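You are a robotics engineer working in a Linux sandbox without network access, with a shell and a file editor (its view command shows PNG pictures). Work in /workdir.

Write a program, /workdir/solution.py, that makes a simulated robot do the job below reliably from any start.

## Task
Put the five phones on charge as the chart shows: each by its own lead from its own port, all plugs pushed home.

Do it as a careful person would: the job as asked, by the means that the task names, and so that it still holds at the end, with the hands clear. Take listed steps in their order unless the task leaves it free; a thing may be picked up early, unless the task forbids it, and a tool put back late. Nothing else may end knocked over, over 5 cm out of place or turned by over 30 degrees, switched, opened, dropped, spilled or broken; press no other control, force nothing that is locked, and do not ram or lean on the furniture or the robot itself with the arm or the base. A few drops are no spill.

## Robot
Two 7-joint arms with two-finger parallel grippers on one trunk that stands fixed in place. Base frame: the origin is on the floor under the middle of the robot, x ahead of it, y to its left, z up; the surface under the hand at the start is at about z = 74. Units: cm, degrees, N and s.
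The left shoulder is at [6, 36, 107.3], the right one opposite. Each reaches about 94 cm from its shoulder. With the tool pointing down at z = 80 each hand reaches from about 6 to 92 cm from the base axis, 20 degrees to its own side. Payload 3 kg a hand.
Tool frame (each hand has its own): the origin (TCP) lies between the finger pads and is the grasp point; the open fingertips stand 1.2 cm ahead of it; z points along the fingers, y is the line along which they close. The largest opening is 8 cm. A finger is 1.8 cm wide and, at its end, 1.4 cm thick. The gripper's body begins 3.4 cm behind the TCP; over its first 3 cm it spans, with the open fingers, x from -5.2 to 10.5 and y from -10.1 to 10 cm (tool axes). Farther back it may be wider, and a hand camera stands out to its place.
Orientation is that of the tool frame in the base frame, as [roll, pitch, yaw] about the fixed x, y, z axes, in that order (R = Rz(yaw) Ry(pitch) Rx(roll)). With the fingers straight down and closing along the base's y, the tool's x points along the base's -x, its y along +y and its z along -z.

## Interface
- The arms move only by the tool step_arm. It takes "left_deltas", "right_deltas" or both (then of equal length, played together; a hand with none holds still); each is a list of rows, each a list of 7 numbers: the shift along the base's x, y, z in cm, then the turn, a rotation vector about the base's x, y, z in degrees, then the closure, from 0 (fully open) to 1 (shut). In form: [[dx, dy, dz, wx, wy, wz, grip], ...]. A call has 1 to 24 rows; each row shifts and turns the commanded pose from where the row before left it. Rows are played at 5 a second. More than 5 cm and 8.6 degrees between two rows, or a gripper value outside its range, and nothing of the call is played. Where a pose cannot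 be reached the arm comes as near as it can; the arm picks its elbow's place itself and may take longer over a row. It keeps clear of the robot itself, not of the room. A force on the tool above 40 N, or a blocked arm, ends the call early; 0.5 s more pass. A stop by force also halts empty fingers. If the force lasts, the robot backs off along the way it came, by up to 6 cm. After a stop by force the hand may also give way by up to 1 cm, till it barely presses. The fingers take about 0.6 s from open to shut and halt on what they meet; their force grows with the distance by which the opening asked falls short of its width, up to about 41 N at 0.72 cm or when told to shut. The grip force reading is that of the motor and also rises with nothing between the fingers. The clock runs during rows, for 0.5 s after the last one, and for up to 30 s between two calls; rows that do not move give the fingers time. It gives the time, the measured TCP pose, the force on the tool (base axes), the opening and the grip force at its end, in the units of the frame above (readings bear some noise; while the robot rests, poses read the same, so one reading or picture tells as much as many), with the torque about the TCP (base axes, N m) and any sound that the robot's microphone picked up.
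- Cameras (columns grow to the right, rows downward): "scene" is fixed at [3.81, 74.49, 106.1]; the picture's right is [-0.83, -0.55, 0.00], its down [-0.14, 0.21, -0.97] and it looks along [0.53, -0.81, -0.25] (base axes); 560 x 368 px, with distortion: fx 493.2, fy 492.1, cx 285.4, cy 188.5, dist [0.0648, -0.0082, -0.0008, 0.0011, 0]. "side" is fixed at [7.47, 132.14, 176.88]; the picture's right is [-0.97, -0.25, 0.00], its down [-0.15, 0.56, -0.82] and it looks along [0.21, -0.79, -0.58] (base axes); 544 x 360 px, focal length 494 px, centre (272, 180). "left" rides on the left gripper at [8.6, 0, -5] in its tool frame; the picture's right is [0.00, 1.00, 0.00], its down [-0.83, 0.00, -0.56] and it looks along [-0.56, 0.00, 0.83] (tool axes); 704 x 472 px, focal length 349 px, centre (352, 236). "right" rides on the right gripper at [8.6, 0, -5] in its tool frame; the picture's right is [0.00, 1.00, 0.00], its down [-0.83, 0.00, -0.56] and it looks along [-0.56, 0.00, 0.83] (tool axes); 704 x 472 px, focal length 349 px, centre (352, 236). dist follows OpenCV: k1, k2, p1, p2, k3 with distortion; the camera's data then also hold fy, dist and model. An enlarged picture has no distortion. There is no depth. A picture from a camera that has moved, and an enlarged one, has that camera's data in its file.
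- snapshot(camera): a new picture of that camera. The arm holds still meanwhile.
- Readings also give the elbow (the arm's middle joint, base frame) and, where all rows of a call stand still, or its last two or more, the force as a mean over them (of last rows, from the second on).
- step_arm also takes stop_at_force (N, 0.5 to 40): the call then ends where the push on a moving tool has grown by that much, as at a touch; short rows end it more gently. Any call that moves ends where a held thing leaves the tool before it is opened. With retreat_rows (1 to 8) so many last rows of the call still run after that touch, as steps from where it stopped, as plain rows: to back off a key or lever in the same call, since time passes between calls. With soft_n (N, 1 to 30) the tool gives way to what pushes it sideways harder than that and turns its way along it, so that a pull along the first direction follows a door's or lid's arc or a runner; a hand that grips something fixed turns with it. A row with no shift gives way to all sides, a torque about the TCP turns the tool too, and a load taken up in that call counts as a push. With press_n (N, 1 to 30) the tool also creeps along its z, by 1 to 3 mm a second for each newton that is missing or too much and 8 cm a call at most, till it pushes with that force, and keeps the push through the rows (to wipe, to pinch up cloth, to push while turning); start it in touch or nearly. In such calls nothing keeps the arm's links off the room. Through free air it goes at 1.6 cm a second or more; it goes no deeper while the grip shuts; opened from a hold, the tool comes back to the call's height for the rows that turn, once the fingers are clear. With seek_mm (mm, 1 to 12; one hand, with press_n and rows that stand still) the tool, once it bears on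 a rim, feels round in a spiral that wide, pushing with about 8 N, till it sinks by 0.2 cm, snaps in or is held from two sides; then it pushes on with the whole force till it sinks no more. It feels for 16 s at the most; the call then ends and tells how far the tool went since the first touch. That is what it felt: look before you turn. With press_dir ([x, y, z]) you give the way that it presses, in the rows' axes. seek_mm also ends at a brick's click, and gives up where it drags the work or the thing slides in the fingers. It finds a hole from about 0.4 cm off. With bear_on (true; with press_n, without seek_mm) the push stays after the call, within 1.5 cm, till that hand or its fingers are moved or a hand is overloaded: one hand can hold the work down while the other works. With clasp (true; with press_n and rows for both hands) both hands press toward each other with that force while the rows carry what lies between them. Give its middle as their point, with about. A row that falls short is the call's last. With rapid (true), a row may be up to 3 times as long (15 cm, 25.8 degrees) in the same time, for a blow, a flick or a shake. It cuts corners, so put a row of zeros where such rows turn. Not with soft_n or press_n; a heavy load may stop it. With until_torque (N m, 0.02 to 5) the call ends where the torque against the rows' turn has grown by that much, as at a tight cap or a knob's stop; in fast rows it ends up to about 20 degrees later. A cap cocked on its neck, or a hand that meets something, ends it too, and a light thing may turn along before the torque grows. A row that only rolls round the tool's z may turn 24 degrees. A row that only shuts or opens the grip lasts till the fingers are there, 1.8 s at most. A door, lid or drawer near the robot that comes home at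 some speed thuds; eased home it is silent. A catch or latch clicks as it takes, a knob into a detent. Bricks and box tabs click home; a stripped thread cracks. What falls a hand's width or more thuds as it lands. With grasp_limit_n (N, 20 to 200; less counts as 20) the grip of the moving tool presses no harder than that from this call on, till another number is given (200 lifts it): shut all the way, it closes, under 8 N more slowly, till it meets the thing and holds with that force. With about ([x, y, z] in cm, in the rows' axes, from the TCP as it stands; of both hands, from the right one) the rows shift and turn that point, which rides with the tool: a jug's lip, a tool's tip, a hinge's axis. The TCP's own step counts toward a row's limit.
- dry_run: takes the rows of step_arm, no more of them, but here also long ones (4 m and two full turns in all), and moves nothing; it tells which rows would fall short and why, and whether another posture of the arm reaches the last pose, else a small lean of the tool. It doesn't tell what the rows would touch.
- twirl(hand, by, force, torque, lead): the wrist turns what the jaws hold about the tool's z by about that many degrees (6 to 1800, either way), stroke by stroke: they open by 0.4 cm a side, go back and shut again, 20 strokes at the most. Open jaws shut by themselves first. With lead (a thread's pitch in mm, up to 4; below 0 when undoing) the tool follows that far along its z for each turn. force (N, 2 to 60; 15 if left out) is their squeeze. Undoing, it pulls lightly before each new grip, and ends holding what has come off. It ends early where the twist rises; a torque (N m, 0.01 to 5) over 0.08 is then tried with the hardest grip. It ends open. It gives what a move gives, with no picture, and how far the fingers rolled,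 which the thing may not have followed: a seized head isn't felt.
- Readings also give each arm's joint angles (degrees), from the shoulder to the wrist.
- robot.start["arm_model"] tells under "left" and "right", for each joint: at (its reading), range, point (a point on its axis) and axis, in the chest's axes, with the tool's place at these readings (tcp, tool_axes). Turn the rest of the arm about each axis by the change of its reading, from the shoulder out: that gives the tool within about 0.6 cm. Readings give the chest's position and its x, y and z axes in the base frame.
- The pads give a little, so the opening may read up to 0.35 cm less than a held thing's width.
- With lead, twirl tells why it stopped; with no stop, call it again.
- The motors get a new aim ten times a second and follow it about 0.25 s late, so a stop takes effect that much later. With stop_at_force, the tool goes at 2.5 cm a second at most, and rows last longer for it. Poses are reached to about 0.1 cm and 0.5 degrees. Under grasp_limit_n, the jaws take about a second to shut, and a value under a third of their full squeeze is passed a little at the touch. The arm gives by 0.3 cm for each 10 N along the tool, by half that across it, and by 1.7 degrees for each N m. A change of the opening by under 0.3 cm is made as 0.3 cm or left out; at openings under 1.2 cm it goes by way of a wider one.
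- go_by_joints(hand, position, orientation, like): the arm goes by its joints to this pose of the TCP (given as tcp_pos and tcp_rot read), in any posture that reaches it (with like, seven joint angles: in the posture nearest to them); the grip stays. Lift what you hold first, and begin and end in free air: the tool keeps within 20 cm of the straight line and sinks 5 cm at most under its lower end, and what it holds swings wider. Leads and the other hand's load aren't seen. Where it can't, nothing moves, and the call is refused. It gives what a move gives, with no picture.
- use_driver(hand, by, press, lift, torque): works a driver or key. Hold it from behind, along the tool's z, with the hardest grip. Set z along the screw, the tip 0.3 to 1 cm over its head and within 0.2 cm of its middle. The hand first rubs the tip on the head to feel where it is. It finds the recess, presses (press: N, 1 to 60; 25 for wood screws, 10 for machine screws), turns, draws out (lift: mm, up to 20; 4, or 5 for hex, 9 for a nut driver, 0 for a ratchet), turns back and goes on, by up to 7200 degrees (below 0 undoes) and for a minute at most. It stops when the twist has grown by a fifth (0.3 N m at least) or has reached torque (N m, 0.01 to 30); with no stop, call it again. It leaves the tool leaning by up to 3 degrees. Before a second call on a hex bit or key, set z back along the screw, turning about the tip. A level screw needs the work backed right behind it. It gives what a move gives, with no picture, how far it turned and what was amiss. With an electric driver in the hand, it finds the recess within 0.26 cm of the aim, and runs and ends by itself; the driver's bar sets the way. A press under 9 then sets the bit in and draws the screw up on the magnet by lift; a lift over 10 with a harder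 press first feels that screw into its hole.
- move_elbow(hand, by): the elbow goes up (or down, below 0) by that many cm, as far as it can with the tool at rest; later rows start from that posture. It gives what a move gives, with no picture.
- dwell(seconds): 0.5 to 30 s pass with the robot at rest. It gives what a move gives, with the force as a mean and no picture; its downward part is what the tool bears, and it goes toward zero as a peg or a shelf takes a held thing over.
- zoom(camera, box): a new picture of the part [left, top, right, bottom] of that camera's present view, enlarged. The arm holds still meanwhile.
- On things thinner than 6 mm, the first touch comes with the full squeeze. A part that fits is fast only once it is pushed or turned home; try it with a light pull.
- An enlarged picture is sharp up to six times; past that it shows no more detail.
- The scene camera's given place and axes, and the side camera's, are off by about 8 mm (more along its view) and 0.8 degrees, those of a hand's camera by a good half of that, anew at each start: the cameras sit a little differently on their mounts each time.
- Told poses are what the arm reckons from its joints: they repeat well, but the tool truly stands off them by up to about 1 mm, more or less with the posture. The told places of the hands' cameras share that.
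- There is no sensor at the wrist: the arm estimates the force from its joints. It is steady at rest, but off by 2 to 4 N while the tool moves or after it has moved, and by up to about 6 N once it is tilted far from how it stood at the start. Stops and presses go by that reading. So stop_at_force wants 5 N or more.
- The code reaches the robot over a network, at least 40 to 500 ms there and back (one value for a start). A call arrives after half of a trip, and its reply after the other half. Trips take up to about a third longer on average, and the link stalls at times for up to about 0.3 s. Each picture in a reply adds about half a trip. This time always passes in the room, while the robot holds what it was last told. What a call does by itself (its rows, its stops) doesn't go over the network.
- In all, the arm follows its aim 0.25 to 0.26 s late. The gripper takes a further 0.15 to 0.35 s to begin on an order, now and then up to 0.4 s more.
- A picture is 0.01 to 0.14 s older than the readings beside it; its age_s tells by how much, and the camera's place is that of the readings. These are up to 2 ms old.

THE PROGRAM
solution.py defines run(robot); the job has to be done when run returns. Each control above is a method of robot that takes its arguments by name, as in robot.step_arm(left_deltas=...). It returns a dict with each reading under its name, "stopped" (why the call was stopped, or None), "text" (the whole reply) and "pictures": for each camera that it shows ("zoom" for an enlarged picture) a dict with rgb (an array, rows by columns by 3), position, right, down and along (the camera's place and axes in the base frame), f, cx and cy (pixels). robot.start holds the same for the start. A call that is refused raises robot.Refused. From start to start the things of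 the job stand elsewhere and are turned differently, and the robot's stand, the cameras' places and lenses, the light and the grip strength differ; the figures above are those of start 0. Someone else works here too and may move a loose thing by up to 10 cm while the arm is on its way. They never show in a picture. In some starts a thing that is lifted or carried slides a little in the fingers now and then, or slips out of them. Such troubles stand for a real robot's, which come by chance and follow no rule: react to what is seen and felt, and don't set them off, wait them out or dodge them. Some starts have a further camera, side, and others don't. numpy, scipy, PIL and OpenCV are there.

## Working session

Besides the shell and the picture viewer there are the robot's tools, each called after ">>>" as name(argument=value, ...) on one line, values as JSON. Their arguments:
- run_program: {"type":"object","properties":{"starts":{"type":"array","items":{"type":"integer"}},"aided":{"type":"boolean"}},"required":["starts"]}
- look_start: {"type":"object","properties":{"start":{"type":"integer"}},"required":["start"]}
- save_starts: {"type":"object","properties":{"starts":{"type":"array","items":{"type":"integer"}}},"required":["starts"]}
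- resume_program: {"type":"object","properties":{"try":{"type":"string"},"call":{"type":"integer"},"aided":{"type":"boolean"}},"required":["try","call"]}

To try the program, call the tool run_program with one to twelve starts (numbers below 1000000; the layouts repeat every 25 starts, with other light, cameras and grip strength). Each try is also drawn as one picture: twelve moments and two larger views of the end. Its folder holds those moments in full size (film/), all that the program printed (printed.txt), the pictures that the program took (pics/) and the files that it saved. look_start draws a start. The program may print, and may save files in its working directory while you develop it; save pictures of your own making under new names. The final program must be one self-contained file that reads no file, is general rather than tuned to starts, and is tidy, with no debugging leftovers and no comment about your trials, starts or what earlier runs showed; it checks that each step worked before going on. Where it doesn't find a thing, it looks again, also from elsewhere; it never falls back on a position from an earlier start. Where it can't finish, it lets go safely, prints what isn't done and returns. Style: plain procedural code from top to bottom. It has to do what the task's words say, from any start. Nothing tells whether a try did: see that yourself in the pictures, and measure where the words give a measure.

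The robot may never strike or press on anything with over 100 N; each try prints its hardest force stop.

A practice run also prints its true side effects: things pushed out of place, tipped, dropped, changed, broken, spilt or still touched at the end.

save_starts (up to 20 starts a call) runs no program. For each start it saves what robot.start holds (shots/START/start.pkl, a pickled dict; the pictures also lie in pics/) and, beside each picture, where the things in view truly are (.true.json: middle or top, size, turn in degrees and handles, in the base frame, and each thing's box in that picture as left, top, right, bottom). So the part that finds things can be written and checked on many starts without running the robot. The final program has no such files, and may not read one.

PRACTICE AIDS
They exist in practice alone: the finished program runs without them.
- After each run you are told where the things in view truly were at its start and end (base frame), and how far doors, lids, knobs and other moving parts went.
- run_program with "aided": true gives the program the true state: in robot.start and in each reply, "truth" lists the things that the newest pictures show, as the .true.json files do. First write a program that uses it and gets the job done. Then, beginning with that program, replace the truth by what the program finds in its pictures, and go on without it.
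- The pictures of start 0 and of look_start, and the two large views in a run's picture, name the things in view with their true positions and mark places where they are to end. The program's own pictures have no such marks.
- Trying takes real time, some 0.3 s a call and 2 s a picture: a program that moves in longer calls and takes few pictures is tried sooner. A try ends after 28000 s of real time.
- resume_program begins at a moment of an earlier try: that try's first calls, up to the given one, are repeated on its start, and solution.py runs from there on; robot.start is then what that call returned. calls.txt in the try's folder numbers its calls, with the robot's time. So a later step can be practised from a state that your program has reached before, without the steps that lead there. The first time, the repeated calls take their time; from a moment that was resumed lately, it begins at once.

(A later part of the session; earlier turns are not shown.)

```bash
cd /workdir && python3 - <<'E'
s=open('src/b_motion.py').read()
a=s.index('def picture('); b=s.index('def corrected(')
s=s[:a]+'''def picture(job, hand, held=False):
    """A picture of a hand's camera with its mount error taken out; with held, enlarged about the fingertips."""
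    if held:
        f, cx, cy = (job.lens[hand][key] for key in ("f", "cx", "cy"))
        box = [int(value) for value in (cx - 0.42 * f, cy + 0.11 * f, cx + 0.42 * f, cy + 0.67 * f)]
        job.reading = job.robot.zoom(camera=hand, box=box)
    else:
        job.reading = job.robot.snapshot(camera=hand)
    pic = job.reading["pictures"]["zoom" if held else hand]
    return corrected(dict(pic, table=job.table[hand]), job.mount[hand])


'''+s[b:]
a=s.index('def reaches('); b=s.index('def set_opening(')
s=s[:a]+'''def shift(job, hand, way, pace, **options):
    """Shifts a hand in a straight line from where it stands; True unless the call was stopped."""
    return move(job, hand, hand_pose(job, hand) + np.r_[way, 0, 0, 0], pace=pace, **options)


'''+s[b:]
open('src/b_motion.py','w').write(s)

s=open('src/f_handle.py').read()
a=s.index('def body_ends(')
s=s[:a]+'''def flatten(job, hand, view, lead, hold):
    """Lets go of a plug that lies askew and strokes it sideways under the shut fingertips, which tips it flat."""
    over = raised(hold.pose * [1, 1, 1, 1, 0, 0], TABLE + 4.4)
    sides = [sign * heading(over[3] + 90) for sign in (-1, 1)]
    sides = [side for side in sides if clearance(job, raised(over + np.r_[1.7 * side, 0, 0, 0], TABLE + 1.8), 0) > 0.3]
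    if not sides:
        return False
    side = min(sides, key=lambda side: job.chance.uniform(0, 0.15) + foreign(
        view, lead, laid_out(over[:3] + 1.8 * side, over[3], np.linspace(-2, 2, 21), np.linspace(-1.3, 1.3, 14))))
    set_opening(job, hand, hold.opening)
    move(job, hand, raised(hand_pose(job, hand), over[2]), over - np.r_[0.5 * side, 0, 0, 0])
    set_opening(job, hand, 0.0)
    shift(job, hand, -2.6 * UP, 0.15, stop_at_force=5)
    shift(job, hand, 2.2 * side, 0.12, press_n=6)
    withdraw(job, hand)
    return True


def rescaled(held, scale):
    """A held plug's pose moved along the camera's line of sight, so many times as far from the camera."""
    camera = hand_turn().apply(CAMERA_AT)
    return np.r_[camera + scale * (held[:3] - camera), held[3:]]


def measure_hold(job, hand, kind):
    """Pose in the fingers of a plug gripped on the table, and the camera's error of scale; None if it lies askew."""
    pic, pose = picture(job, hand, held=True), hand_pose(job, hand)
    held = fit_held_plug(pic, pic, pose, kind)
    lying = TABLE + PLUGS[kind]["height"] / 2 - pose[2]
    camera_height = hand_turn().apply(CAMERA_AT)[2]
    scale = (camera_height - lying) / (camera_height - held[2])
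    if abs(held[4]) < 2.1 and abs(scale - 1) < 0.045:
        job.scales[hand].append(scale)
    else:
        scale = np.median(job.scales[hand] or [1.0])
    held = rescaled(held, scale)
    level = abs(held[4]) < 10 and abs(held[5] + pose[5]) < 12 and abs(held[1]) < 0.17 and abs(held[2] - lying) < 0.5
    return (held, scale) if level else None


def pick_up(job, hand, hold):
    """Grips a plug; gives its kind if it is held by its sides, and what measure_hold makes of a forward hold."""
    for _ in range(2):
        kind = held_kind(grip_plug(job, hand, hold), 0.08)
        measured = measure_hold(job, hand, kind) if kind and hold.forward else None
        if measured is None or abs(measured[0][0] - GRIP_BACK) < 0.25:
            break
        better = hold.pose + np.r_[(measured[0][0] - GRIP_BACK) * heading(hold.pose[3]), 0, 0, 0]
        if _ or clearance(job, better, hold.opening) < 0.15:
            break
        set_opening(job, hand, hold.opening)
        hold.pose = better
        move(job, hand, raised(better, hand_pose(job, hand)[2]), pace=0.5)
    return kind, measured


def push(job, hand, depth, force):
    """Pushes the held plug straight ahead until it meets that force; True if it snapped home."""
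    shift(job, hand, [depth, 0, 0], 0.1, stop_at_force=force)
    return "snap" in str(job.reading.get("heard"))


def aim(job, hand, end, ready, known, scale):
    """Looks at the held plug and its socket; gives the hand's pose with the plug's nose at the hole, or None."""
    move(job, hand, ready + [-0.6, 0, 0.5, 0, 0, 0], pace=1.5)
    first = picture(job, hand, held=True)
    move(job, hand, ready, pace=1.5)
    pic, pose = picture(job, hand, held=True), hand_pose(job, hand)
    held = rescaled(fit_held_plug(first, pic, pose, end[1]), scale)
    slid = held - known
    if abs(slid[:3] @ [0.55, 0, 0.83]) < 0.05 and np.linalg.norm(slid[:3]) < 0.25 and abs(slid[4]) < 1.6:
        held[[0, 2, 4]] = known[[0, 2, 4]]
    if not (-0.25 < held[0] < 1.0 and -1.45 < held[2] < 0 and abs(held[4]) < 13 and abs(held[5]) < 12):
        return None
    point, clarity = sight_socket(pic, job.sockets[end], end[1], 0.35)
    hole = np.array(job.sockets[end])
    if clarity > 1.8:
        hole[1] = point[1]
    middle = hole - (BODY / 2 + PLUGS[end[1]]["nose"]) * heading(0)
    return pose_at(middle - turned(0, -held[4]).apply(held[:3]), 0, -held[4])


def plug_in(job, hand, end, held, scale):
    """Takes the held plug to its socket and pushes it home; True if it snapped in."""
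    nose = PLUGS[end[1]]["nose"]
    ready = pose_at(job.sockets[end] - [held[0] + BODY / 2 + nose + 1.3, 0, held[2]])
    if not carry(job, hand, ready - [0.8, 0, 0, 0, 0, 0]):
        return False
    for aside, rise in PROBES:
        touch = aim(job, hand, end, ready, held, scale)
        if touch is None or not held_kind(job.reading[hand + "_gripper_width"], 0.1):
            return False
        move(job, hand, touch + [-0.45, aside, rise, 0, 0, 0], pace=1.0)
        if push(job, hand, 2.3, 20) or (hand_pose(job, hand)[0] - touch[0] > 0.17 and push(job, hand, 1.5, 30)):
            job.seated.add(end)
            return True
        shift(job, hand, [touch[0] - 0.6 - hand_pose(job, hand)[0], 0, 0], 0.5)
    return False


def take_turn(job, view, end, plug, hand):
    """Looks closely at a plug, picks it up, and plugs it in or lays it where it is easier to take."""
    lead, hold = end[0], plug_hold(job, view, plug, hand)
    look = raised(hold.pose + np.r_[4.0 * heading(hold.pose[3]), 0, 0, 0], TABLE + 8.6) * [1, 1, 1, 1, 0, 0]
    goals = [pose_at(job.sockets[end])] if within_reach(job, hand, pose_at(job.sockets[end])) else []
    if not approach(job, hand, look, hold.opening, *goals):
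        return withdraw(job, hand)
    close = top_view(job, [picture(job, hand)], plug.place - 7, plug.place + 7, 0.05)
    close.plugs = find_plugs(close)
    plug = next((seen for seen in close.plugs if seen.lead == lead and np.linalg.norm(seen.place - plug.place) < 2), None)
    if plug is None:
        return withdraw(job, hand)
    hold = plug_hold(job, close, plug, hand)
    if hold is not None:
        job.closure[hand] = 1.0 - hold.opening / FULL_OPENING
    if hold is None or lower(job, hand, hold.pose) > 0.45:
        job.hemmed_in.add(end)
        return withdraw(job, hand)
    kind, measured = pick_up(job, hand, hold)
    if job.reading[hand + "_gripper_width"] < 0.55:
        return let_go(job, hand)
    if kind is None or (hold.forward and measured is None):
        if job.tries[end] % 3 == 0:
            job.hemmed_in.add(end)
        if flatten(job, hand, close, lead, hold):
            return None
    end = (lead, kind or end[1])
    socket = pose_at(job.sockets[end])
    if measured and end not in job.seated and within_reach(job, hand, socket) and plug_in(job, hand, end, *measured):
        return let_go(job, hand)
    if job.reading[hand + "_gripper_width"] < 0.55:
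        return let_go(job, hand)
    taker = next((one for one in (hand, *HANDS) if within_reach(job, one, socket)), hand)
    place = clear_place(job, view, lead, hand_pose(job, hand), [hand, taker])
    outward = np.clip(bearing(place - [job.edge, job.middle, 0]), -80, 80)
    return lay_down(job, hand, place, outward if hold.forward else np.sign(hold.pose[3] or 1) * 100)
'''
a=s.index('def lay_down('); b=s.index('def drag_cable(')
s=s[:a]+'''def lay_down(job, hand, place, yaw):
    """Puts the held plug on the table."""
    goal = pose_at([place[0], place[1], TABLE + TIP + 0.1], yaw)
    if carry(job, hand, goal) and move(job, hand, raised(goal, goal[2] + 2.5), pace=2.0):
        move(job, hand, goal, pace=0.3, stop_at_force=7)
    let_go(job, hand)


'''+s[b:]
open('src/f_handle.py','w').write(s)

s=open('src/d_plug_in_hand.py').read().replace("    return best, most\n","    return best\n")
open('src/d_plug_in_hand.py','w').write(s)
s=open('src/g_run.py').read()
s=s.replace("seated={},","seated=set(),").replace("tries=Counter(), hemmed_in=set())","tries=Counter(), hemmed_in=set(), scales={hand: [] for hand in HANDS})")
s=s.replace(""", size=np.array(pic["rgb"].shape[1::-1], float))""",")")
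open('src/g_run.py','w').write(s)
s=open('src/e_survey.py').read()
s=s.replace("""    for end in list(job.seated):
        if not any(shows_seated(job, pic, end) for pic in pics):
            del job.seated[end]
""","""    job.seated = {end for end in job.seated if any(shows_seated(job, pic, end) for pic in pics)}
""")
open('src/e_survey.py','w').write(s)
s=open('src/a_head.py').read()
s=s.replace("PROBES = ((0, 0.02), (0, 0.18), (0, -0.14), (0.15, 0.02), (-0.15, 0.02), (0, 0.34), (0, -0.3))","PROBES = ((0, 0.02), (0, 0.17), (0, -0.13), (0.12, 0.02), (-0.12, 0.02), (0, 0.32), (0, -0.28))")
open('src/a_head.py','w').write(s)

s=open('dev.py').read()
a=s.index("hook('lay_down'"); b=s.index("_new_job=new_job")
s=s[:a]+'''hook('lay_down',before=lambda job,hand,place,yaw: say('   LAY',rel(place),round(yaw)))
hook('flatten',after=lambda r,*a: say('   FLATTEN',r))
def _true(pose):
    return [(turned(*pose[3:]).inv().apply(np.array(t['centre'])-pose[:3])+[0.1*('oval' in n),0,0],t['tilt']-90) for n,t in DEV.job.robot.last.items() if 'plug' in n and np.linalg.norm(np.array(t['centre'])-pose[:3])<2]
hook('fit_held_plug',after=lambda r,a,b,pose,kind: say('   fit',r[[0,1,2,4,5]],str(_true(pose)).replace('array','')))
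hook('measure_hold',after=lambda r,job,hand,kind: say('   held',r and (r[0][[0,1,2,4]],round(float(r[1]),3)),job.reading[hand+'_gripper_force']))
def _ss(r,pic,place,kind,search):
    if search==0.35: say('   socket',(r[0]-place)[1:],'%.1f'%r[1])
hook('sight_socket',after=_ss)
def _aim(r,job,hand,end,ready,known,scale):
    DEV.touch=r
    if r is None: say('   AIM none')
    else: say('   aim',(r-ready)[[0,1,2,4]]-[1.3,0,0,0])
hook('aim',after=_aim)
hook('push',after=lambda r,job,hand,depth,force: say('   push',force,r,(hand_pose(job,hand)-DEV.touch)[:3],job.reading[hand+'_gripper_width']))
'''+s[b:]
s=s.replace("""        job.reading=robot.dwell""","""        job.seated=set(job.seated); job.scales=getattr(job,'scales',{h:[] for h in HANDS})
        job.reading=robot.dwell""")
open('dev.py','w').write(s)
E
grep -n "seated\[" src/*.py; python3 build.py resume runs/012_start59 24
```

```text
1252 lines
```

>>> resume_program(try="runs/012_start59", call=24, aided=true)

```text
start 59: the program crashed; ended at 27 s after 3 calls; force stops 0; side effects: none; picture: runs/015_start59/film.png
truly, at the start (base frame, cm): blue charging lead middle [55.3, 13.5, 74.3]; blue flat plug middle [52.0, -12.4, 74.4], turned 173.0 degrees; blue oval plug middle [58.4, 39.3, 74.4], turned -6.0 degrees; pink charging lead middle [55.8, 5.4, 74.2]; pink flat plug middle [55.9, 31.7, 74.4], turned 0.0 degrees; pink oval plug middle [55.5, -20.8, 74.4], turned 179.0 degrees; white charging lead middle [46.6, -1.1, 74.3]; white flat plug middle [47.6, -27.2, 74.4], turned -175.0 degrees; white oval plug middle [44.4, 24.8, 74.4], turned 3.0 degrees; orange charging lead middle [49.7, 6.8, 74.3]; orange flat plug middle [49.7, 32.7, 74.4], turned -6.0 degrees; orange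 oval plug middle [49.6, -19.1, 74.4], turned 178.0 degrees; green charging lead middle [49.1, 15.5, 74.2]; green flat plug middle [54.6, 41.2, 74.4], turned -12.0 degrees; green oval plug middle [44.0, -10.0, 74.4], turned 174.0 degrees; grey cased phone middle [73.8, -21.7, 77.2], turned -90.0 degrees
truly, at the end (base frame, cm): blue charging lead middle [55.3, 13.5, 74.3]; blue flat plug middle [52.0, -12.4, 74.4], turned 173.0 degrees; blue oval plug middle [58.4, 39.3, 74.4], turned -6.0 degrees; pink charging lead middle [55.8, 5.4, 74.2]; pink flat plug middle [55.9, 31.7, 74.4], turned 0.0 degrees; pink oval plug middle [55.5, -20.8, 74.4], turned 179.0 degrees; white charging lead middle [46.6, -1.1, 74.3]; white flat plug middle [47.6, -27.2, 74.4], turned -175.0 degrees; white oval plug middle [44.4, 24.8, 74.4], turned 3.0 degrees; orange charging lead middle [49.7, 6.8, 74.3]; orange flat plug middle [49.7, 32.7, 74.4], turned -6.0 degrees; orange oval plug middle [49.6, -19.1, 74.4], turned 178.0 degrees; green charging lead middle [49.1, 15.5, 74.2]; green flat plug middle [54.6, 41.2, 74.4], turned -12.0 degrees; green oval plug middle [44.0, -10.0, 74.4], turned 174.0 degrees; teal cased phone middle [73.8, 29.9, 77.2], turned -90.0 degrees
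Traceback (most recent call last):
  File "solution.py", line 1248, in run
    work(job)
    ~~~~^^^^^
  File "solution.py", line 1152, in work
    view = overview(job)
  File "solution.py", line 1202, in g
    r=f(*a,**k)
  File "solution.py", line 712, in overview
    pics = look_from(job, overview_poses(job))
  File "solution.py", line 604, in look_from
    return [picture(job, hand) for hand in poses]
            ~~~~~~~^^^^^^^^^^^
  File "solution.py", line 1203, in g
    if after: after(r,*a,**k)
              ~~~~~^^^^^^^^^^
  File "solution.py", line 1207, in _pic
    keep(f'p{DEV.calls:03d}_{hand}',dict(r,truth=job.robot.last,hand=hand_pose(job,hand)))
                                                                     ~~~~~~~~~^^^^^^^^^^
  File "solution.py", line 138, in hand_pose
    turn = Rotation.from_euler("xyz", job.reading[hand + "_tcp_rot"], degrees=True) * hand_turn().inv()
                                      ~~~~~~~~~~~^^^^^^^^^^^^^^^^^^^
KeyError: 'left_tcp_rot'
```

```bash
cd /workdir && cut -c1-150 runs/015_start59/log.txt | sed "s/array//g; s/np.float64//g" | grep -v -E "lower|width"
```

```text
(no output)
```

```bash
cd /workdir && python3 - <<'E'
s=open('src/a_head.py').read()
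s=s.replace("CAMERA_AT = np.array([8.6, 0.0, -5.0])","CAMERA_AT = np.array([8.6, 0.0, -5.05])").replace("[-0.829, 0.0, -0.559], [-0.559, 0.0, 0.829]","[-0.8276, 0.0, -0.5613], [-0.5613, 0.0, 0.8276]")
open('src/a_head.py','w').write(s)
s=open('src/b_motion.py').read()
a=s.index('def hand_pose('); b=s.index('def rows_through(')
s=s[:a]+'''def tool_pose(place, turn):
    roll, drop, yaw = (turn * hand_turn().inv()).as_euler("xyz", degrees=True)
    return pose_at(place, yaw, -drop, roll)


def hand_pose(job, hand):
    return tool_pose(job.reading[hand + "_tcp_pos"],
                     Rotation.from_euler("xyz", job.reading[hand + "_tcp_rot"], degrees=True))


'''+s[b:]
a=s.index('        job.reading = job.robot.zoom('); b=s.index('def corrected(')
s=s[:a]+'''        pic = job.robot.zoom(camera=hand, box=box)["pictures"]["zoom"]
    else:
        pic = job.robot.snapshot(camera=hand)["pictures"][hand]
    turn = Rotation.from_matrix(np.array([pic[axis] for axis in AXES]).T @ CAMERA_AXES)
    pose = tool_pose(pic["position"] - turn.apply(CAMERA_AT), turn)
    return corrected(dict(pic, table=job.table[hand], pose=pose), job.mount[hand])


'''+s[b:]
open('src/b_motion.py','w').write(s)
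s=open('src/d_plug_in_hand.py').read()
s=s.replace('''def fit_held_plug(first, pic, pose, kind):
    """Pose of a held plug relative to the hand at pose, from the edges that two pictures have in common."""
    back = turned(*pose[3:]).inv()
    pic = dict(pic, position=back.apply(pic["position"] - pose[:3]), **{axis: back.apply(pic[axis]) for axis in AXES})
''','''def fit_held_plug(first, pic, kind):
    """Pose of a held plug relative to the hand, from the edges that two of its pictures have in common."""
    back, place = turned(*pic["pose"][3:]).inv(), pic["pose"][:3]
    pic = dict(pic, position=back.apply(pic["position"] - place), **{axis: back.apply(pic[axis]) for axis in AXES})
''')
open('src/d_plug_in_hand.py','w').write(s)
s=open('src/f_handle.py').read()
s=s.replace('''    pic, pose = picture(job, hand, held=True), hand_pose(job, hand)
    held = fit_held_plug(pic, pic, pose, kind)
''','''    pic = picture(job, hand, held=True)
    held, pose = fit_held_plug(pic, pic, kind), pic["pose"]
''')
s=s.replace('''    pic, pose = picture(job, hand, held=True), hand_pose(job, hand)
    held = rescaled(fit_held_plug(first, pic, pose, end[1]), scale)''','''    pic = picture(job, hand, held=True)
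    held = rescaled(fit_held_plug(first, pic, end[1]), scale)''')
s=s.replace('''    return pose_at(middle - turned(0, -held[4]).apply(held[:3]), 0, -held[4])''','''    return pose_at(middle - turned(0, -held[4]).apply(held[:3]), 0, -held[4]) + hand_pose(job, hand) - pic["pose"]''')
open('src/f_handle.py','w').write(s)
s=open('dev.py').read()
s=s.replace("lambda r,a,b,pose,kind: say('   fit',r[[0,1,2,4,5]],str(_true(pose))","lambda r,a,b,kind: say('   fit',r[[0,1,2,4,5]],str(_true(b['pose']))")
open('dev.py','w').write(s)
E
python3 build.py resume runs/012_start59 24
```

```text
1257 lines
```

>>> resume_program(try="runs/012_start59", call=24, aided=true)

```text
start 59: the program ran to its end; ended at 403 s after 249 calls; force stops 0; side effects: none; picture: runs/016_start59/film.png
truly, at the start (base frame, cm): blue charging lead middle [55.3, 13.5, 74.3]; blue flat plug middle [52.0, -12.4, 74.4], turned 173.0 degrees; blue oval plug middle [58.4, 39.3, 74.4], turned -6.0 degrees; pink charging lead middle [55.8, 5.4, 74.2]; pink flat plug middle [55.9, 31.7, 74.4], turned 0.0 degrees; pink oval plug middle [55.5, -20.8, 74.4], turned 179.0 degrees; white charging lead middle [46.6, -1.1, 74.3]; white flat plug middle [47.6, -27.2, 74.4], turned -175.0 degrees; white oval plug middle [44.4, 24.8, 74.4], turned 3.0 degrees; orange charging lead middle [49.7, 6.8, 74.3]; orange flat plug middle [49.7, 32.7, 74.4], turned -6.0 degrees; orange oval plug middle [49.6, -19.1, 74.4], turned 178.0 degrees; green charging lead middle [49.1, 15.5, 74.2]; green flat plug middle [54.6, 41.2, 74.4], turned -12.0 degrees; green oval plug middle [44.0, -10.0, 74.4], turned 174.0 degrees; grey cased phone middle [73.8, -21.7, 77.2], turned -90.0 degrees
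truly, at the end (base frame, cm): blue charging lead middle [53.1, 21.8, 75.3]; blue flat plug middle [65.3, 19.7, 77.2], turned -90.0 degrees; blue oval plug middle [65.2, 29.9, 77.2], turned -90.0 degrees; pink charging lead middle [52.7, 4.1, 75.1]; pink flat plug middle [65.3, 16.1, 77.2], turned -90.0 degrees; pink oval plug middle [65.1, -4.9, 77.2], turned -90.0 degrees; white charging lead middle [53.9, 22.7, 75.3]; white flat plug middle [65.3, 12.5, 77.2], turned -90.0 degrees; white oval plug middle [65.2, 38.3, 77.2], turned -90.0 degrees; orange charging lead middle [57.0, -1.4, 75.9]; orange flat plug middle [65.3, 8.9, 77.2], turned -90.0 degrees; orange oval plug middle [65.2, -21.6, 77.2], turned -91.0 degrees; green charging lead middle [56.1, 1.8, 75.5]; green flat plug middle [65.3, 5.3, 77.2], turned -90.0 degrees; green oval plug middle [65.2, -13.3, 77.2], turned -90.0 degrees; purple cased phone middle [73.8, -13.3, 77.2], turned -90.0 degrees
seated 10 turns 10 t 402.2 real 614
```

```bash
cd /workdir && cut -c1-150 runs/016_start59/log.txt | sed "s/array//g; s/np.float64//g" | grep -v -E "lower|width|overview"
```

```text
[28 26] TURN ('green', 'flat') left try 1
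[38 41]    fit [ 0.06 -0.03 -0.67 -0.5   0.  ] [(([ 0.11, -0.06, -0.83]), 0)]
[38 41]    held (([ 0.38, -0.03, -0.88, -0.5 ]), 1.036) 29.0
[43 50]    fit [ 0.07 -0.03 -0.69 -0.5   0.  ] [(([ 0.17, -0.06, -0.89]), 0)]
[43 50]    socket [0.04 0.14] 2.6
[43 50]    aim [ 0.03  0.05 -0.03  0.46]
[45 57]    push 20 True [ 1.22 -0.09  0.02] 1.51
[50 62] TURN ('orange', 'flat') left try 1
[60 77]    fit [ 0.22 -0.03 -0.68  0.    0.  ] [(([ 0.22,  0.01, -0.79]), 0)]
[60 77]    held (([ 0.47, -0.03, -0.84,  0.  ]), 1.028) 29.1
[64 82]    fit [-0.09 -0.02 -0.68 -0.5   0.  ] [(([-0.06, -0.03, -0.79]), 0)]
[64 82]    held (([ 0.15, -0.02, -0.84, -0.5 ]), 1.028) 28.9
[69 89]    fit [-0.02 -0.03 -0.72  0.    0.  ] [(([ 0.08, -0.08, -0.86]), 0)]
[69 89]    socket [0.04 0.12] 2.9
[69 89]    aim [-0.01  0.04  0.02  0.45]
[71 96]    push 20 True [ 1.19 -0.05 -0.03] 1.51
[76 101] TURN ('pink', 'flat') left try 1
[86 116]    fit [ 0.18 -0.02 -0.93  0.    0.  ] [(([ 0.26, -0.06, -1.08]), 0)]
[86 116]    held (([ 0.47, -0.02, -1.13,  0.  ]), 1.033) 29.0
[90 121]    fit [-0.04 -0.01 -0.9   0.5   0.  ] [(([-0.03, -0.03, -1.05]), 0)]
[90 121]    held (([ 0.25, -0.01, -1.1 ,  0.5 ]), 1.033) 28.9
[95 128]    fit [-0.03 -0.02 -0.89  1.    0.  ] [(([ 0.07, -0.1 , -1.08]), 1)]
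[95 128]    socket [0.03 0.12] 3.8
[95 128]    aim [ 0.05  0.07 -0.04 -0.6 ]
[97 136]    push 20 True [ 1.18 -0.09 -0.02] 1.48
[102 141] TURN ('blue', 'oval') left try 1
[111 157]    fit [ 0.13 -0.01 -0.68 -0.5   0.  ] [(([ 0.22,  0.01, -0.9 ]), 0)]
[111 157]    held (([ 0.47, -0.01, -0.9 , -0.5 ]), 1.039) 29.3
[115 162]    fit [-0.25 -0.01 -0.65  0.    0.  ] [(([-0.15,  0.01, -0.9 ]), 0)]
[115 162]    held (([ 0.11, -0.01, -0.9 ,  0.  ]), 1.044) 29.0
[120 169]    fit [-0.13 -0.02 -0.7   1.5   0.  ] [(([-0.02, -0.03, -0.87]), 1)]
[120 169]    socket [0.08 0.03] 4.0
[120 169]    aim [ 0.04  0.07 -0.01 -0.06]
[122 176]    push 20 True [ 0.83 -0.01 -0.05] 1.19
[127 181] TURN ('white', 'oval') left try 1
[137 195]    fit [-0.39 -0.01 -0.7   0.    0.  ] [(([-0.36, -0.02, -0.88]), 0)]
[137 195]    held (([-0.13, -0.01, -0.88,  0.  ]), 1.031) 29.1
[141 200]    fit [-0.07 -0.02 -0.69  0.5   0.  ] [(([-0.02,  0.03, -0.89]), 0)]
[141 200]    held (([ 0.22, -0.02, -0.89,  0.5 ]), 1.034) 29.0
[146 207]    fit [-0.1  -0.02 -0.66  0.5   0.  ] [(([ 0.08, -0.1 , -0.89]), 0)]
[146 207]    socket [-0.08  0.04] 4.3
[146 207]    aim [ 0.06 -0.08 -0.02 -0.56]
[148 214]    push 20 True [ 0.8  -0.02 -0.04] 1.19
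[153 219] TURN ('blue', 'flat') left try 1
[163 234]    fit [ 0.07 -0.01 -0.89  0.5   0.  ] [(([ 0.3 ,  0.05, -1.01]), 1)]
[163 234]    held (([ 0.32, -0.01, -1.06,  0.5 ]), 1.03) 28.9
[168 242]    fit [ 0.17 -0.01 -0.94  4.5   0.  ] [(([ 0.31, -0.12, -1.11]), 4)]
[168 242]    socket [0.04 0.13] 3.6
[168 242]    aim [-0.02  0.01  0.09 -4.62]
[170 250]    push 20 True [ 1.22 -0.04 -0.08] 1.48
[175 255] TURN ('white', 'flat') left try 1
[185 270]    fit [ 0.14 -0.02 -0.91  0.5   0.  ] [(([ 0.31,  0.04, -1.05]), 1)]
[185 270]    held (([ 0.42, -0.02, -1.1 ,  0.5 ]), 1.031) 28.8
[190 278]    fit [ 0.2  -0.01 -0.97 -0.5   0.  ] [(([ 0.34, -0.11, -1.08]), 0)]
[190 278]    socket [0.04 0.14] 3.9
[190 278]    aim [ 0.01  0.03 -0.04 -0.55]
[192 285]    push 20 True [ 1.21 -0.05  0.07] 1.48
[197 291] TURN ('pink', 'oval') right try 1
[206 304]    fit [ 0.41  0.   -0.71  1.    0.  ] [(([ 0.4 ,  0.06, -0.77]), 0)]
[206 304]    held (([ 0.51,  0.  , -0.77,  1.  ]), 1.011) 28.7
[210 309]    fit [-0.06 -0.   -0.68 -1.    0.  ] [(([ 0.09,  0.06, -0.8 ]), 0)]
[210 309]    held (([ 0.12, -0.  , -0.8 , -1.  ]), 1.021) 28.5
[215 316]    fit [-0.08 -0.   -0.64  3.    0.  ] [(([ 0.21, -0.03, -0.82]), 2)]
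[215 316]    socket [-0.04  0.07] 3.0
[215 316]    aim [ 0.1  -0.11 -0.03 -3.05]
[217 321]    push 20 False [0.2  0.08 0.08] 1.19
[218 325]    push 30 True [0.93 0.06 0.02] 1.19
[223 330] TURN ('green', 'oval') right try 1
[232 342]    fit [ 0.43  0.   -0.78 -1.    0.  ] [(([ 0.51,  0.05, -0.86]), -1)]
[232 342]    held (([ 0.55,  0.  , -0.86, -1.  ]), 1.014) 28.8
[236 347]    fit [-0.09  0.02 -0.76  0.5   0.  ] [(([-0.03,  0.05, -0.86]), 1)]
[236 347]    held (([ 0.06,  0.02, -0.86,  0.5 ]), 1.018) 29.3
[241 354]    fit [-0.02  0.02 -0.8   1.    0.  ] [(([ 0.06,  0.05, -0.83]), 1)]
[241 354]    socket [0.06 0.04] 3.6
[241 354]    aim [ 0.06 -0.03  0.   -0.64]
[243 361]    push 20 True [ 0.94  0.01 -0.  ] 1.19
[248 367] TURN ('orange', 'oval') right try 1
[257 378]    fit [ 0.43  0.01 -0.82  0.    0.  ] [(([ 0.59,  0.03, -0.91]), 0)]
[257 378]    held (([ 0.58,  0.01, -0.91,  0.  ]), 1.016) 29.0
[261 383]    fit [ 0.02  0.   -0.77  0.5   0.  ] [(([ 0.11,  0.09, -0.89]), 1)]
[261 383]    held (([ 0.2 ,  0.  , -0.89,  0.5 ]), 1.02) 29.2
[266 389]    fit [-0.1   0.02 -0.84  3.5   5.  ] [(([ 0.07,  0.03, -0.91]), 4)]
[266 389]    socket [0.08 0.14] 2.8
[266 389]    aim [ 0.22 -0.01  0.11 -3.56]
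[268 397]    push 20 True [ 1.15  0.04 -0.04] 1.19
```

```bash
cd /workdir && python3 - <<'E'
s=open('src/f_handle.py').read()
a=s.index('def rescaled('); b=s.index('def push(')
s=s[:a]+'''def measure_hold(job, hand, kind):
    """Pose in the fingers of a plug gripped on the table, and the camera's error in it; None if it lies askew."""
    pic = picture(job, hand, held=True)
    held, pose = fit_held_plug(pic, pic, kind), pic["pose"]
    drop = TABLE + PLUGS[kind]["height"] / 2 - pose[2] - held[2]
    if abs(held[4]) < 2.1 and abs(drop) < 0.3:
        job.drops[hand].append(drop)
        error = drop * SIGHT_LINE
    else:
        error = np.median(job.drops[hand] or [0.0]) * SIGHT_LINE
    level = abs(held[4]) < 10 and abs(held[5] + pose[5]) < 12 and abs(held[1]) < 0.17 and abs(drop) < 0.6
    return (held + error, error) if level else None


def pick_up(job, hand, hold):
    """Grips a plug; gives its kind if it is held by its sides, and what measure_hold makes of a forward hold."""
    for last in (False, True):
        kind = held_kind(grip_plug(job, hand, hold), 0.08)
        measured = measure_hold(job, hand, kind) if kind and hold.forward else None
        if last or measured is None or 0.0 < measured[0][0] < 0.7:
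            break
        better = hold.pose + np.r_[(measured[0][0] - 0.3) * heading(hold.pose[3]), 0, 0, 0]
        if clearance(job, better, hold.opening) < 0.15:
            break
        set_opening(job, hand, hold.opening)
        hold.pose = better
        move(job, hand, raised(better, hand_pose(job, hand)[2]), pace=0.5)
    return kind, measured


'''+s[b:]
s=s.replace("ready, known, scale)","ready, known, error)").replace("held = rescaled(fit_held_plug(first, pic, end[1]), scale)","held = fit_held_plug(first, pic, end[1]) + error").replace("end, held, scale)","end, held, error)").replace("ready, held, scale)","ready, held, error)")
open('src/f_handle.py','w').write(s)
s=open('src/a_head.py').read()
s=s.replace("AXES = (\"right\"","SIGHT_LINE = np.array([-0.8, 0.0, 1.0, 0.0, 0.0, 0.0])\nAXES = (\"right\"")
open('src/a_head.py','w').write(s)
s=open('src/g_run.py').read().replace("scales=","drops="); open('src/g_run.py','w').write(s)
s=open('dev.py').read().replace("scales","drops").replace("round(float(r[1]),3)","round(float(r[1][2]),2)"); open('dev.py','w').write(s)
E
python3 build.py; cat > sumry.py <<'E'
import sys,glob,re
for D in sorted(sum((glob.glob(a) for a in sys.argv[1:]),[])):
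    L=open(D+'/log.txt').read().split('\n'); out=[]; g=''
    for l in L:
        m=re.match(r'\[(\d+) (\d+)\]\s+(.*)',l)
        if not m: continue
        c,t,x=m.groups()
        if x.startswith('TURN'): w=re.findall(r"\w+",x); out.append(f" {w[1][0]}{w[2][0].upper()}{w[3][0]}@{c}:")
        elif x.startswith('DRAG'): out.append(f" DRAG{x[5]}@{c}:")
        elif x.startswith('hold'): out.append('none' if 'None' in x else 'hook' if 'hook' in x else 'pinch')
        elif x.startswith('push'): out.append(('+' if 'True' in x else '-') if ' 20 ' in x else ('#' if 'True' in x else '='))
        elif x.startswith('LAY'): out.append('L')
        elif x.startswith('FLATTEN'): out.append('F' if 'True' in x else 'f')
        elif x.startswith('AIM none'): out.append('A')
        elif x.startswith('held'): out.append('n' if 'None' in x else 'h'); g=x.split()[-1]
        elif x.startswith('STOPPED'): out.append('!')
        elif x.startswith('SHORT'): out.append('s')
        elif x.startswith('HEARD'): out.append('<'+x[6:]+'>')
        elif x.startswith('ELBOW'): out.append('e')
    ov=[l for l in L if 'overview' in l]
    print(D[5:],'seated',ov[-1].split()[4] if ov else '-','t',t,'grip',g,''.join(out))
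E
```

```text
Traceback (most recent call last):
  File "/workdir/build.py", line 12, in <module>
    g={}; exec(compile(src.replace("open('log.txt','w')","None"),'s','exec'),g)
          ~~~~^^^^^^^^^^^^^^^^^^^^^^^^^^^^^^^^^^^^^^^^^^^^^^^^^^^^^^^^^^^^^^^^^
  File "s", line 1261, in <module>
  File "s", line 1261, in <module>
  File "s", line 1261, in <module>
  [Previous line repeated 990 more times]
  File "s", line 1251, in <module>
RecursionError: maximum recursion depth exceeded
```

>>> run_program(starts=[1200,1301,1412,1515,1616,1721,1802,1923,2024,2114,2203,2307], aided=true)

```text
start 1200: the program crashed; ended at 0 s after 0 calls; force stops 0; side effects: none; picture: runs/017_start1200/film.png
truly, at the start (base frame, cm): blue charging lead middle [52.0, 7.6, 74.2]; blue flat plug middle [50.7, -18.7, 74.4], turned 177.0 degrees; blue oval plug middle [53.3, 33.7, 74.4], turned -3.0 degrees; pink charging lead middle [55.3, -6.3, 74.2]; pink flat plug middle [54.8, 20.0, 74.4], turned 1.0 degrees; pink oval plug middle [55.8, -32.5, 74.4], turned -179.0 degrees; white charging lead middle [33.7, -3.3, 74.2]; white flat plug middle [36.2, -29.5, 74.4], turned -175.0 degrees; white oval plug middle [31.3, 22.8, 74.4], turned 5.0 degrees; orange charging lead middle [41.0, -19.9, 74.2]; orange flat plug middle [39.2, 6.4, 74.4], turned 4.0 degrees; orange oval plug middle [42.9, -46.0, 74.4], turned -176.0 degrees; green charging lead middle [31.9, -17.9, 74.2]; green flat plug middle [29.9, 8.3, 74.4], turned 10.0 degrees; green oval plug middle [32.2, -44.1, 74.4], turned 180.0 degrees; purple cased phone middle [63.8, -28.3, 77.2], turned -90.0 degrees
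truly, at the end (base frame, cm): blue charging lead middle [52.0, 7.6, 74.2]; blue flat plug middle [50.7, -18.7, 74.4], turned 177.0 degrees; blue oval plug middle [53.3, 33.7, 74.4], turned -3.0 degrees; pink charging lead middle [55.3, -6.3, 74.2]; pink flat plug middle [54.8, 20.0, 74.4], turned 1.0 degrees; pink oval plug middle [55.8, -32.5, 74.4], turned -179.0 degrees; white charging lead middle [33.7, -3.3, 74.2]; white flat plug middle [36.2, -29.5, 74.4], turned -175.0 degrees; white oval plug middle [31.3, 22.8, 74.4], turned 5.0 degrees; orange charging lead middle [41.0, -19.9, 74.2]; orange flat plug middle [39.2, 6.4, 74.4], turned 4.0 degrees; orange oval plug middle [42.9, -46.0, 74.4], turned -176.0 degrees; green charging lead middle [31.9, -17.9, 74.2]; green flat plug middle [29.9, 8.3, 74.4], turned 10.0 degrees; green oval plug middle [32.2, -44.1, 74.4], turned 180.0 degrees; purple cased phone middle [63.8, -28.3, 77.2], turned -90.0 degrees
Traceback (most recent call last):
  File "solution.py", line 1261, in <module>
    g={}; exec(compile(src.replace("open('log.txt','w')","None"),'s','exec'),g)
          ~~~~^^^^^^^^^^^^^^^^^^^^^^^^^^^^^^^^^^^^^^^^^^^^^^^^^^^^^^^^^^^^^^^^^
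  File "s", line 2510, in <module>
  File "s", line 2510, in <module>
  File "s", line 2510, in <module>
  [Previous line repeated 984 more times]
  File "s", line 2500, in <module>
RecursionError: maximum recursion depth exceeded

start 1301: the program crashed; ended at 0 s after 0 calls; force stops 0; side effects: none; picture: runs/017_start1301/film.png
truly, at the start (base frame, cm): blue charging lead middle [55.5, 9.1, 74.2]; blue flat plug middle [57.2, -17.1, 74.4], turned -177.0 degrees; blue oval plug middle [54.7, 35.3, 74.4], turned 3.0 degrees; pink charging lead middle [48.8, -3.6, 74.2]; pink flat plug middle [47.5, 22.6, 74.4], turned 3.0 degrees; pink oval plug middle [50.1, -29.8, 74.4], turned -177.0 degrees; white charging lead middle [33.7, 18.3, 74.2]; white flat plug middle [35.9, -7.9, 74.4], turned -174.0 degrees; white oval plug middle [31.9, 44.5, 74.4], turned 4.0 degrees; orange charging lead middle [42.3, 1.1, 74.2]; orange flat plug middle [41.6, 27.4, 74.4], turned 2.0 degrees; orange oval plug middle [43.1, -25.1, 74.4], turned -178.0 degrees; green charging lead middle [33.9, -4.3, 74.2]; green flat plug middle [33.0, 22.0, 74.4], turned 1.0 degrees; green oval plug middle [35.0, -30.5, 74.4], turned -178.0 degrees; yellow cased phone middle [63.8, -9.9, 77.2], turned -90.0 degrees
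truly, at the end (base frame, cm): blue charging lead middle [55.5, 9.1, 74.2]; blue flat plug middle [57.2, -17.1, 74.4], turned -177.0 degrees; blue oval plug middle [54.7, 35.3, 74.4], turned 3.0 degrees; pink charging lead middle [48.8, -3.6, 74.2]; pink flat plug middle [47.5, 22.6, 74.4], turned 3.0 degrees; pink oval plug middle [50.1, -29.8, 74.4], turned -177.0 degrees; white charging lead middle [33.7, 18.3, 74.2]; white flat plug middle [35.9, -7.9, 74.4], turned -174.0 degrees; white oval plug middle [31.9, 44.5, 74.4], turned 4.0 degrees; orange charging lead middle [42.3, 1.1, 74.2]; orange flat plug middle [41.6, 27.4, 74.4], turned 2.0 degrees; orange oval plug middle [43.1, -25.1, 74.4], turned -178.0 degrees; green charging lead middle [33.9, -4.3, 74.2]; green flat plug middle [33.0, 22.0, 74.4], turned 1.0 degrees; green oval plug middle [35.0, -30.5, 74.4], turned -178.0 degrees; yellow cased phone middle [63.8, -9.9, 77.2], turned -90.0 degrees
Traceback (most recent call last):
  File "solution.py", line 3759, in <module>
    g={}; exec(compile(src.replace("open('log.txt','w')","None"),'s','exec'),g)
          ~~~~^^^^^^^^^^^^^^^^^^^^^^^^^^^^^^^^^^^^^^^^^^^^^^^^^^^^^^^^^^^^^^^^^
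  File "s", line 5008, in <module>
  File "s", line 5008, in <module>
  File "s", line 5008, in <module>
  [Previous line repeated 984 more times]
  File "s", line 4998, in <module>
RecursionError: maximum recursion depth exceeded

start 1412: the simulator could not run this start; take another

start 1515: the simulator could not run this start; take another

start 1616: the program crashed; ended at 0 s after 0 calls; force stops 0; side effects: none; picture: runs/017_start1616/film.png
truly, at the start (base frame, cm): blue charging lead middle [51.3, 7.5, 74.2]; blue flat plug middle [50.2, -18.7, 74.4], turned 178.0 degrees; blue oval plug middle [52.4, 33.7, 74.4], turned -2.0 degrees; pink charging lead middle [59.5, -3.9, 74.2]; pink flat plug middle [58.2, 22.2, 74.4], turned -1.0 degrees; pink oval plug middle [61.4, -29.9, 74.4], turned -177.0 degrees; white charging lead middle [38.4, -2.7, 74.2]; white flat plug middle [35.3, -28.8, 74.4], turned 173.0 degrees; white oval plug middle [41.6, 23.3, 74.4], turned -7.0 degrees; orange charging lead middle [56.4, -13.5, 74.3]; orange flat plug middle [62.0, 12.2, 74.4], turned -14.0 degrees; orange oval plug middle [51.8, -39.3, 74.4], turned 170.0 degrees; green charging lead middle [42.9, -4.3, 74.2]; green flat plug middle [45.5, 21.8, 74.4], turned -6.0 degrees; green oval plug middle [40.4, -30.4, 74.4], turned 174.0 degrees; purple cased phone middle [68.8, -28.3, 77.2], turned -90.0 degrees
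truly, at the end (base frame, cm): blue charging lead middle [51.3, 7.5, 74.2]; blue flat plug middle [50.2, -18.7, 74.4], turned 178.0 degrees; blue oval plug middle [52.4, 33.7, 74.4], turned -2.0 degrees; pink charging lead middle [59.5, -3.9, 74.2]; pink flat plug middle [58.2, 22.2, 74.4], turned -1.0 degrees; pink oval plug middle [61.4, -29.9, 74.4], turned -177.0 degrees; white charging lead middle [38.4, -2.7, 74.2]; white flat plug middle [35.3, -28.8, 74.4], turned 173.0 degrees; white oval plug middle [41.6, 23.3, 74.4], turned -7.0 degrees; orange charging lead middle [56.4, -13.5, 74.3]; orange flat plug middle [62.0, 12.2, 74.4], turned -14.0 degrees; orange oval plug middle [51.8, -39.3, 74.4], turned 170.0 degrees; green charging lead middle [42.9, -4.3, 74.2]; green flat plug middle [45.5, 21.8, 74.4], turned -6.0 degrees; green oval plug middle [40.4, -30.4, 74.4], turned 174.0 degrees; purple cased phone middle [68.8, -28.3, 77.2], turned -90.0 degrees
Traceback (most recent call last):
KeyError: 'run'

start 1721: the simulator could not run this start; take another

start 1802: the simulator could not run this start; take another

start 1923: the program did not end by itself; ended at 0 s after 0 calls; force stops 0; side effects: none; picture: runs/017_start1923/film.png
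truly, at the start (base frame, cm): blue charging lead middle [47.1, 4.9, 74.2]; blue flat plug middle [47.3, -21.1, 74.4], turned 170.0 degrees; blue oval plug middle [46.5, 31.0, 74.4], turned 1.0 degrees; pink charging lead middle [49.1, 15.0, 74.3]; pink flat plug middle [51.4, 40.9, 74.4], turned -7.0 degrees; pink oval plug middle [44.2, -10.3, 74.4], turned 167.0 degrees; white charging lead middle [30.2, 17.5, 74.2]; white flat plug middle [33.4, -8.6, 74.4], turned -174.0 degrees; white oval plug middle [27.5, 43.6, 74.4], turned 5.0 degrees; orange charging lead middle [34.9, 14.4, 74.2]; orange flat plug middle [32.5, 40.5, 74.4], turned 5.0 degrees; orange oval plug middle [37.4, -11.7, 74.4], turned -175.0 degrees; green charging lead middle [31.3, -4.1, 74.2]; green flat plug middle [27.4, 21.9, 74.4], turned 9.0 degrees; green oval plug middle [35.5, -29.9, 74.4], turned -171.0 degrees; red cased phone middle [58.8, 38.3, 77.2], turned -90.0 degrees
truly, at the end (base frame, cm): blue charging lead middle [47.1, 4.9, 74.2]; blue flat plug middle [47.3, -21.1, 74.4], turned 170.0 degrees; blue oval plug middle [46.5, 31.0, 74.4], turned 1.0 degrees; pink charging lead middle [49.1, 15.0, 74.3]; pink flat plug middle [51.4, 40.9, 74.4], turned -7.0 degrees; pink oval plug middle [44.2, -10.3, 74.4], turned 167.0 degrees; white charging lead middle [30.2, 17.5, 74.2]; white flat plug middle [33.4, -8.6, 74.4], turned -174.0 degrees; white oval plug middle [27.5, 43.6, 74.4], turned 5.0 degrees; orange charging lead middle [34.9, 14.4, 74.2]; orange flat plug middle [32.5, 40.5, 74.4], turned 5.0 degrees; orange oval plug middle [37.4, -11.7, 74.4], turned -175.0 degrees; green charging lead middle [31.3, -4.1, 74.2]; green flat plug middle [27.4, 21.9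, 74.4], turned 9.0 degrees; green oval plug middle [35.5, -29.9, 74.4], turned -171.0 degrees; red cased phone middle [58.8, 38.3, 77.2], turned -90.0 degrees

start 2024: the program did not end by itself; ended at 0 s after 0 calls; force stops 0; side effects: none; picture: runs/017_start2024/film.png
truly, at the start (base frame, cm): blue charging lead middle [43.9, 10.4, 74.3]; blue flat plug middle [46.6, -15.6, 74.4], turned -172.0 degrees; blue oval plug middle [41.8, 36.3, 74.4], turned 4.0 degrees; pink charging lead middle [43.9, 5.8, 74.3]; pink flat plug middle [46.1, 31.6, 74.4], turned 4.0 degrees; pink oval plug middle [42.9, -20.0, 74.5], turned -170.0 degrees; white charging lead middle [28.2, 7.5, 74.3]; white flat plug middle [31.7, -18.3, 74.4], turned -168.0 degrees; white oval plug middle [26.3, 33.6, 74.4], turned 8.0 degrees; orange charging lead middle [43.3, -10.5, 74.2]; orange flat plug middle [47.2, 15.4, 74.4], turned -1.0 degrees; orange oval plug middle [39.6, -36.4, 74.4], turned 170.0 degrees; green charging lead middle [31.7, 1.8, 74.2]; green flat plug middle [35.8, 27.2, 74.4], turned -8.0 degrees; green oval plug middle [28.2, -23.1, 74.4], turned -168.0 degrees; teal cased phone middle [58.8, 24.9, 77.2], turned -90.0 degrees
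truly, at the end (base frame, cm): blue charging lead middle [43.9, 10.4, 74.3]; blue flat plug middle [46.6, -15.6, 74.4], turned -172.0 degrees; blue oval plug middle [41.8, 36.3, 74.4], turned 4.0 degrees; pink charging lead middle [43.9, 5.8, 74.3]; pink flat plug middle [46.1, 31.6, 74.4], turned 4.0 degrees; pink oval plug middle [42.9, -20.0, 74.5], turned -170.0 degrees; white charging lead middle [28.2, 7.5, 74.3]; white flat plug middle [31.7, -18.3, 74.4], turned -168.0 degrees; white oval plug middle [26.3, 33.6, 74.4], turned 8.0 degrees; orange charging lead middle [43.3, -10.5, 74.2]; orange flat plug middle [47.2, 15.4, 74.4], turned -1.0 degrees; orange oval plug middle [39.6, -36.4, 74.4], turned 170.0 degrees; green charging lead middle [31.7, 1.8, 74.2]; green flat plug middle [35.8, 27.2, 74.4], turned -8.0 degrees; green oval plug middle [28.2, -23.1, 74.4], turned -168.0 degrees; teal cased phone middle [58.8, 24.9, 77.2], turned -90.0 degrees

start 2114: the program did not end by itself; ended at 0 s after 0 calls; force stops 0; side effects: none; picture: runs/017_start2114/film.png
truly, at the start (base frame, cm): blue charging lead middle [52.7, -3.3, 74.2]; blue flat plug middle [48.9, -29.2, 74.4], turned 172.0 degrees; blue oval plug middle [56.2, 22.6, 74.4], turned -8.0 degrees; pink charging lead middle [49.3, 9.2, 74.3]; pink flat plug middle [45.1, 34.8, 74.4], turned 12.0 degrees; pink oval plug middle [57.1, -15.6, 74.4], turned -158.0 degrees; white charging lead middle [41.3, 11.4, 74.3]; white flat plug middle [42.5, -14.8, 74.5], turned 179.0 degrees; white oval plug middle [40.4, 37.6, 74.4], turned 2.0 degrees; orange charging lead middle [42.1, -2.2, 74.2]; orange flat plug middle [43.4, 24.0, 74.4], turned -3.0 degrees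; orange oval plug middle [41.0, -28.2, 74.4], turned 178.0 degrees; green charging lead middle [37.1, -3.9, 74.2]; green flat plug middle [36.7, 22.4, 74.4], turned 1.0 degrees; green oval plug middle [37.6, -30.1, 74.4], turned -179.0 degrees; teal cased phone middle [68.8, 24.9, 77.2], turned -90.0 degrees
truly, at the end (base frame, cm): blue charging lead middle [52.7, -3.3, 74.2]; blue flat plug middle [48.9, -29.2, 74.4], turned 172.0 degrees; blue oval plug middle [56.2, 22.6, 74.4], turned -8.0 degrees; pink charging lead middle [49.3, 9.2, 74.3]; pink flat plug middle [45.1, 34.8, 74.4], turned 12.0 degrees; pink oval plug middle [57.1, -15.6, 74.4], turned -158.0 degrees; white charging lead middle [41.3, 11.4, 74.3]; white flat plug middle [42.5, -14.8, 74.5], turned 179.0 degrees; white oval plug middle [40.4, 37.6, 74.4], turned 2.0 degrees; orange charging lead middle [42.1, -2.2, 74.2]; orange flat plug middle [43.4, 24.0, 74.4], turned -3.0 degrees; orange oval plug middle [41.0, -28.2, 74.4], turned 178.0 degrees; green charging lead middle [37.1, -3.9, 74.2]; green flat plug middle [36.7, 22.4, 74.4], turned 1.0 degrees; green oval plug middle [37.6, -30.1, 74.4], turned -179.0 degrees; teal cased phone middle [68.8, 24.9, 77.2], turned -90.0 degrees

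start 2203: the simulator could not run this start; take another

start 2307: the simulator could not run this start; take another
```

```bash
cd /workdir && sed -i "s/if sys.argv\[-1\].endswith('.py')/if sys.argv[-1].startswith('exp')/" build.py && rm -rf runs/017_* && pgrep -af solution; python3 build.py && tail -3 solution.py
```

```text
1250 lines
    job=DEV.job
    print('seated',len(job.seated),'turns',sum(job.tries.values()),'t',job.reading['t'],'real',round(time.time()-t0))
RESUME=None
```

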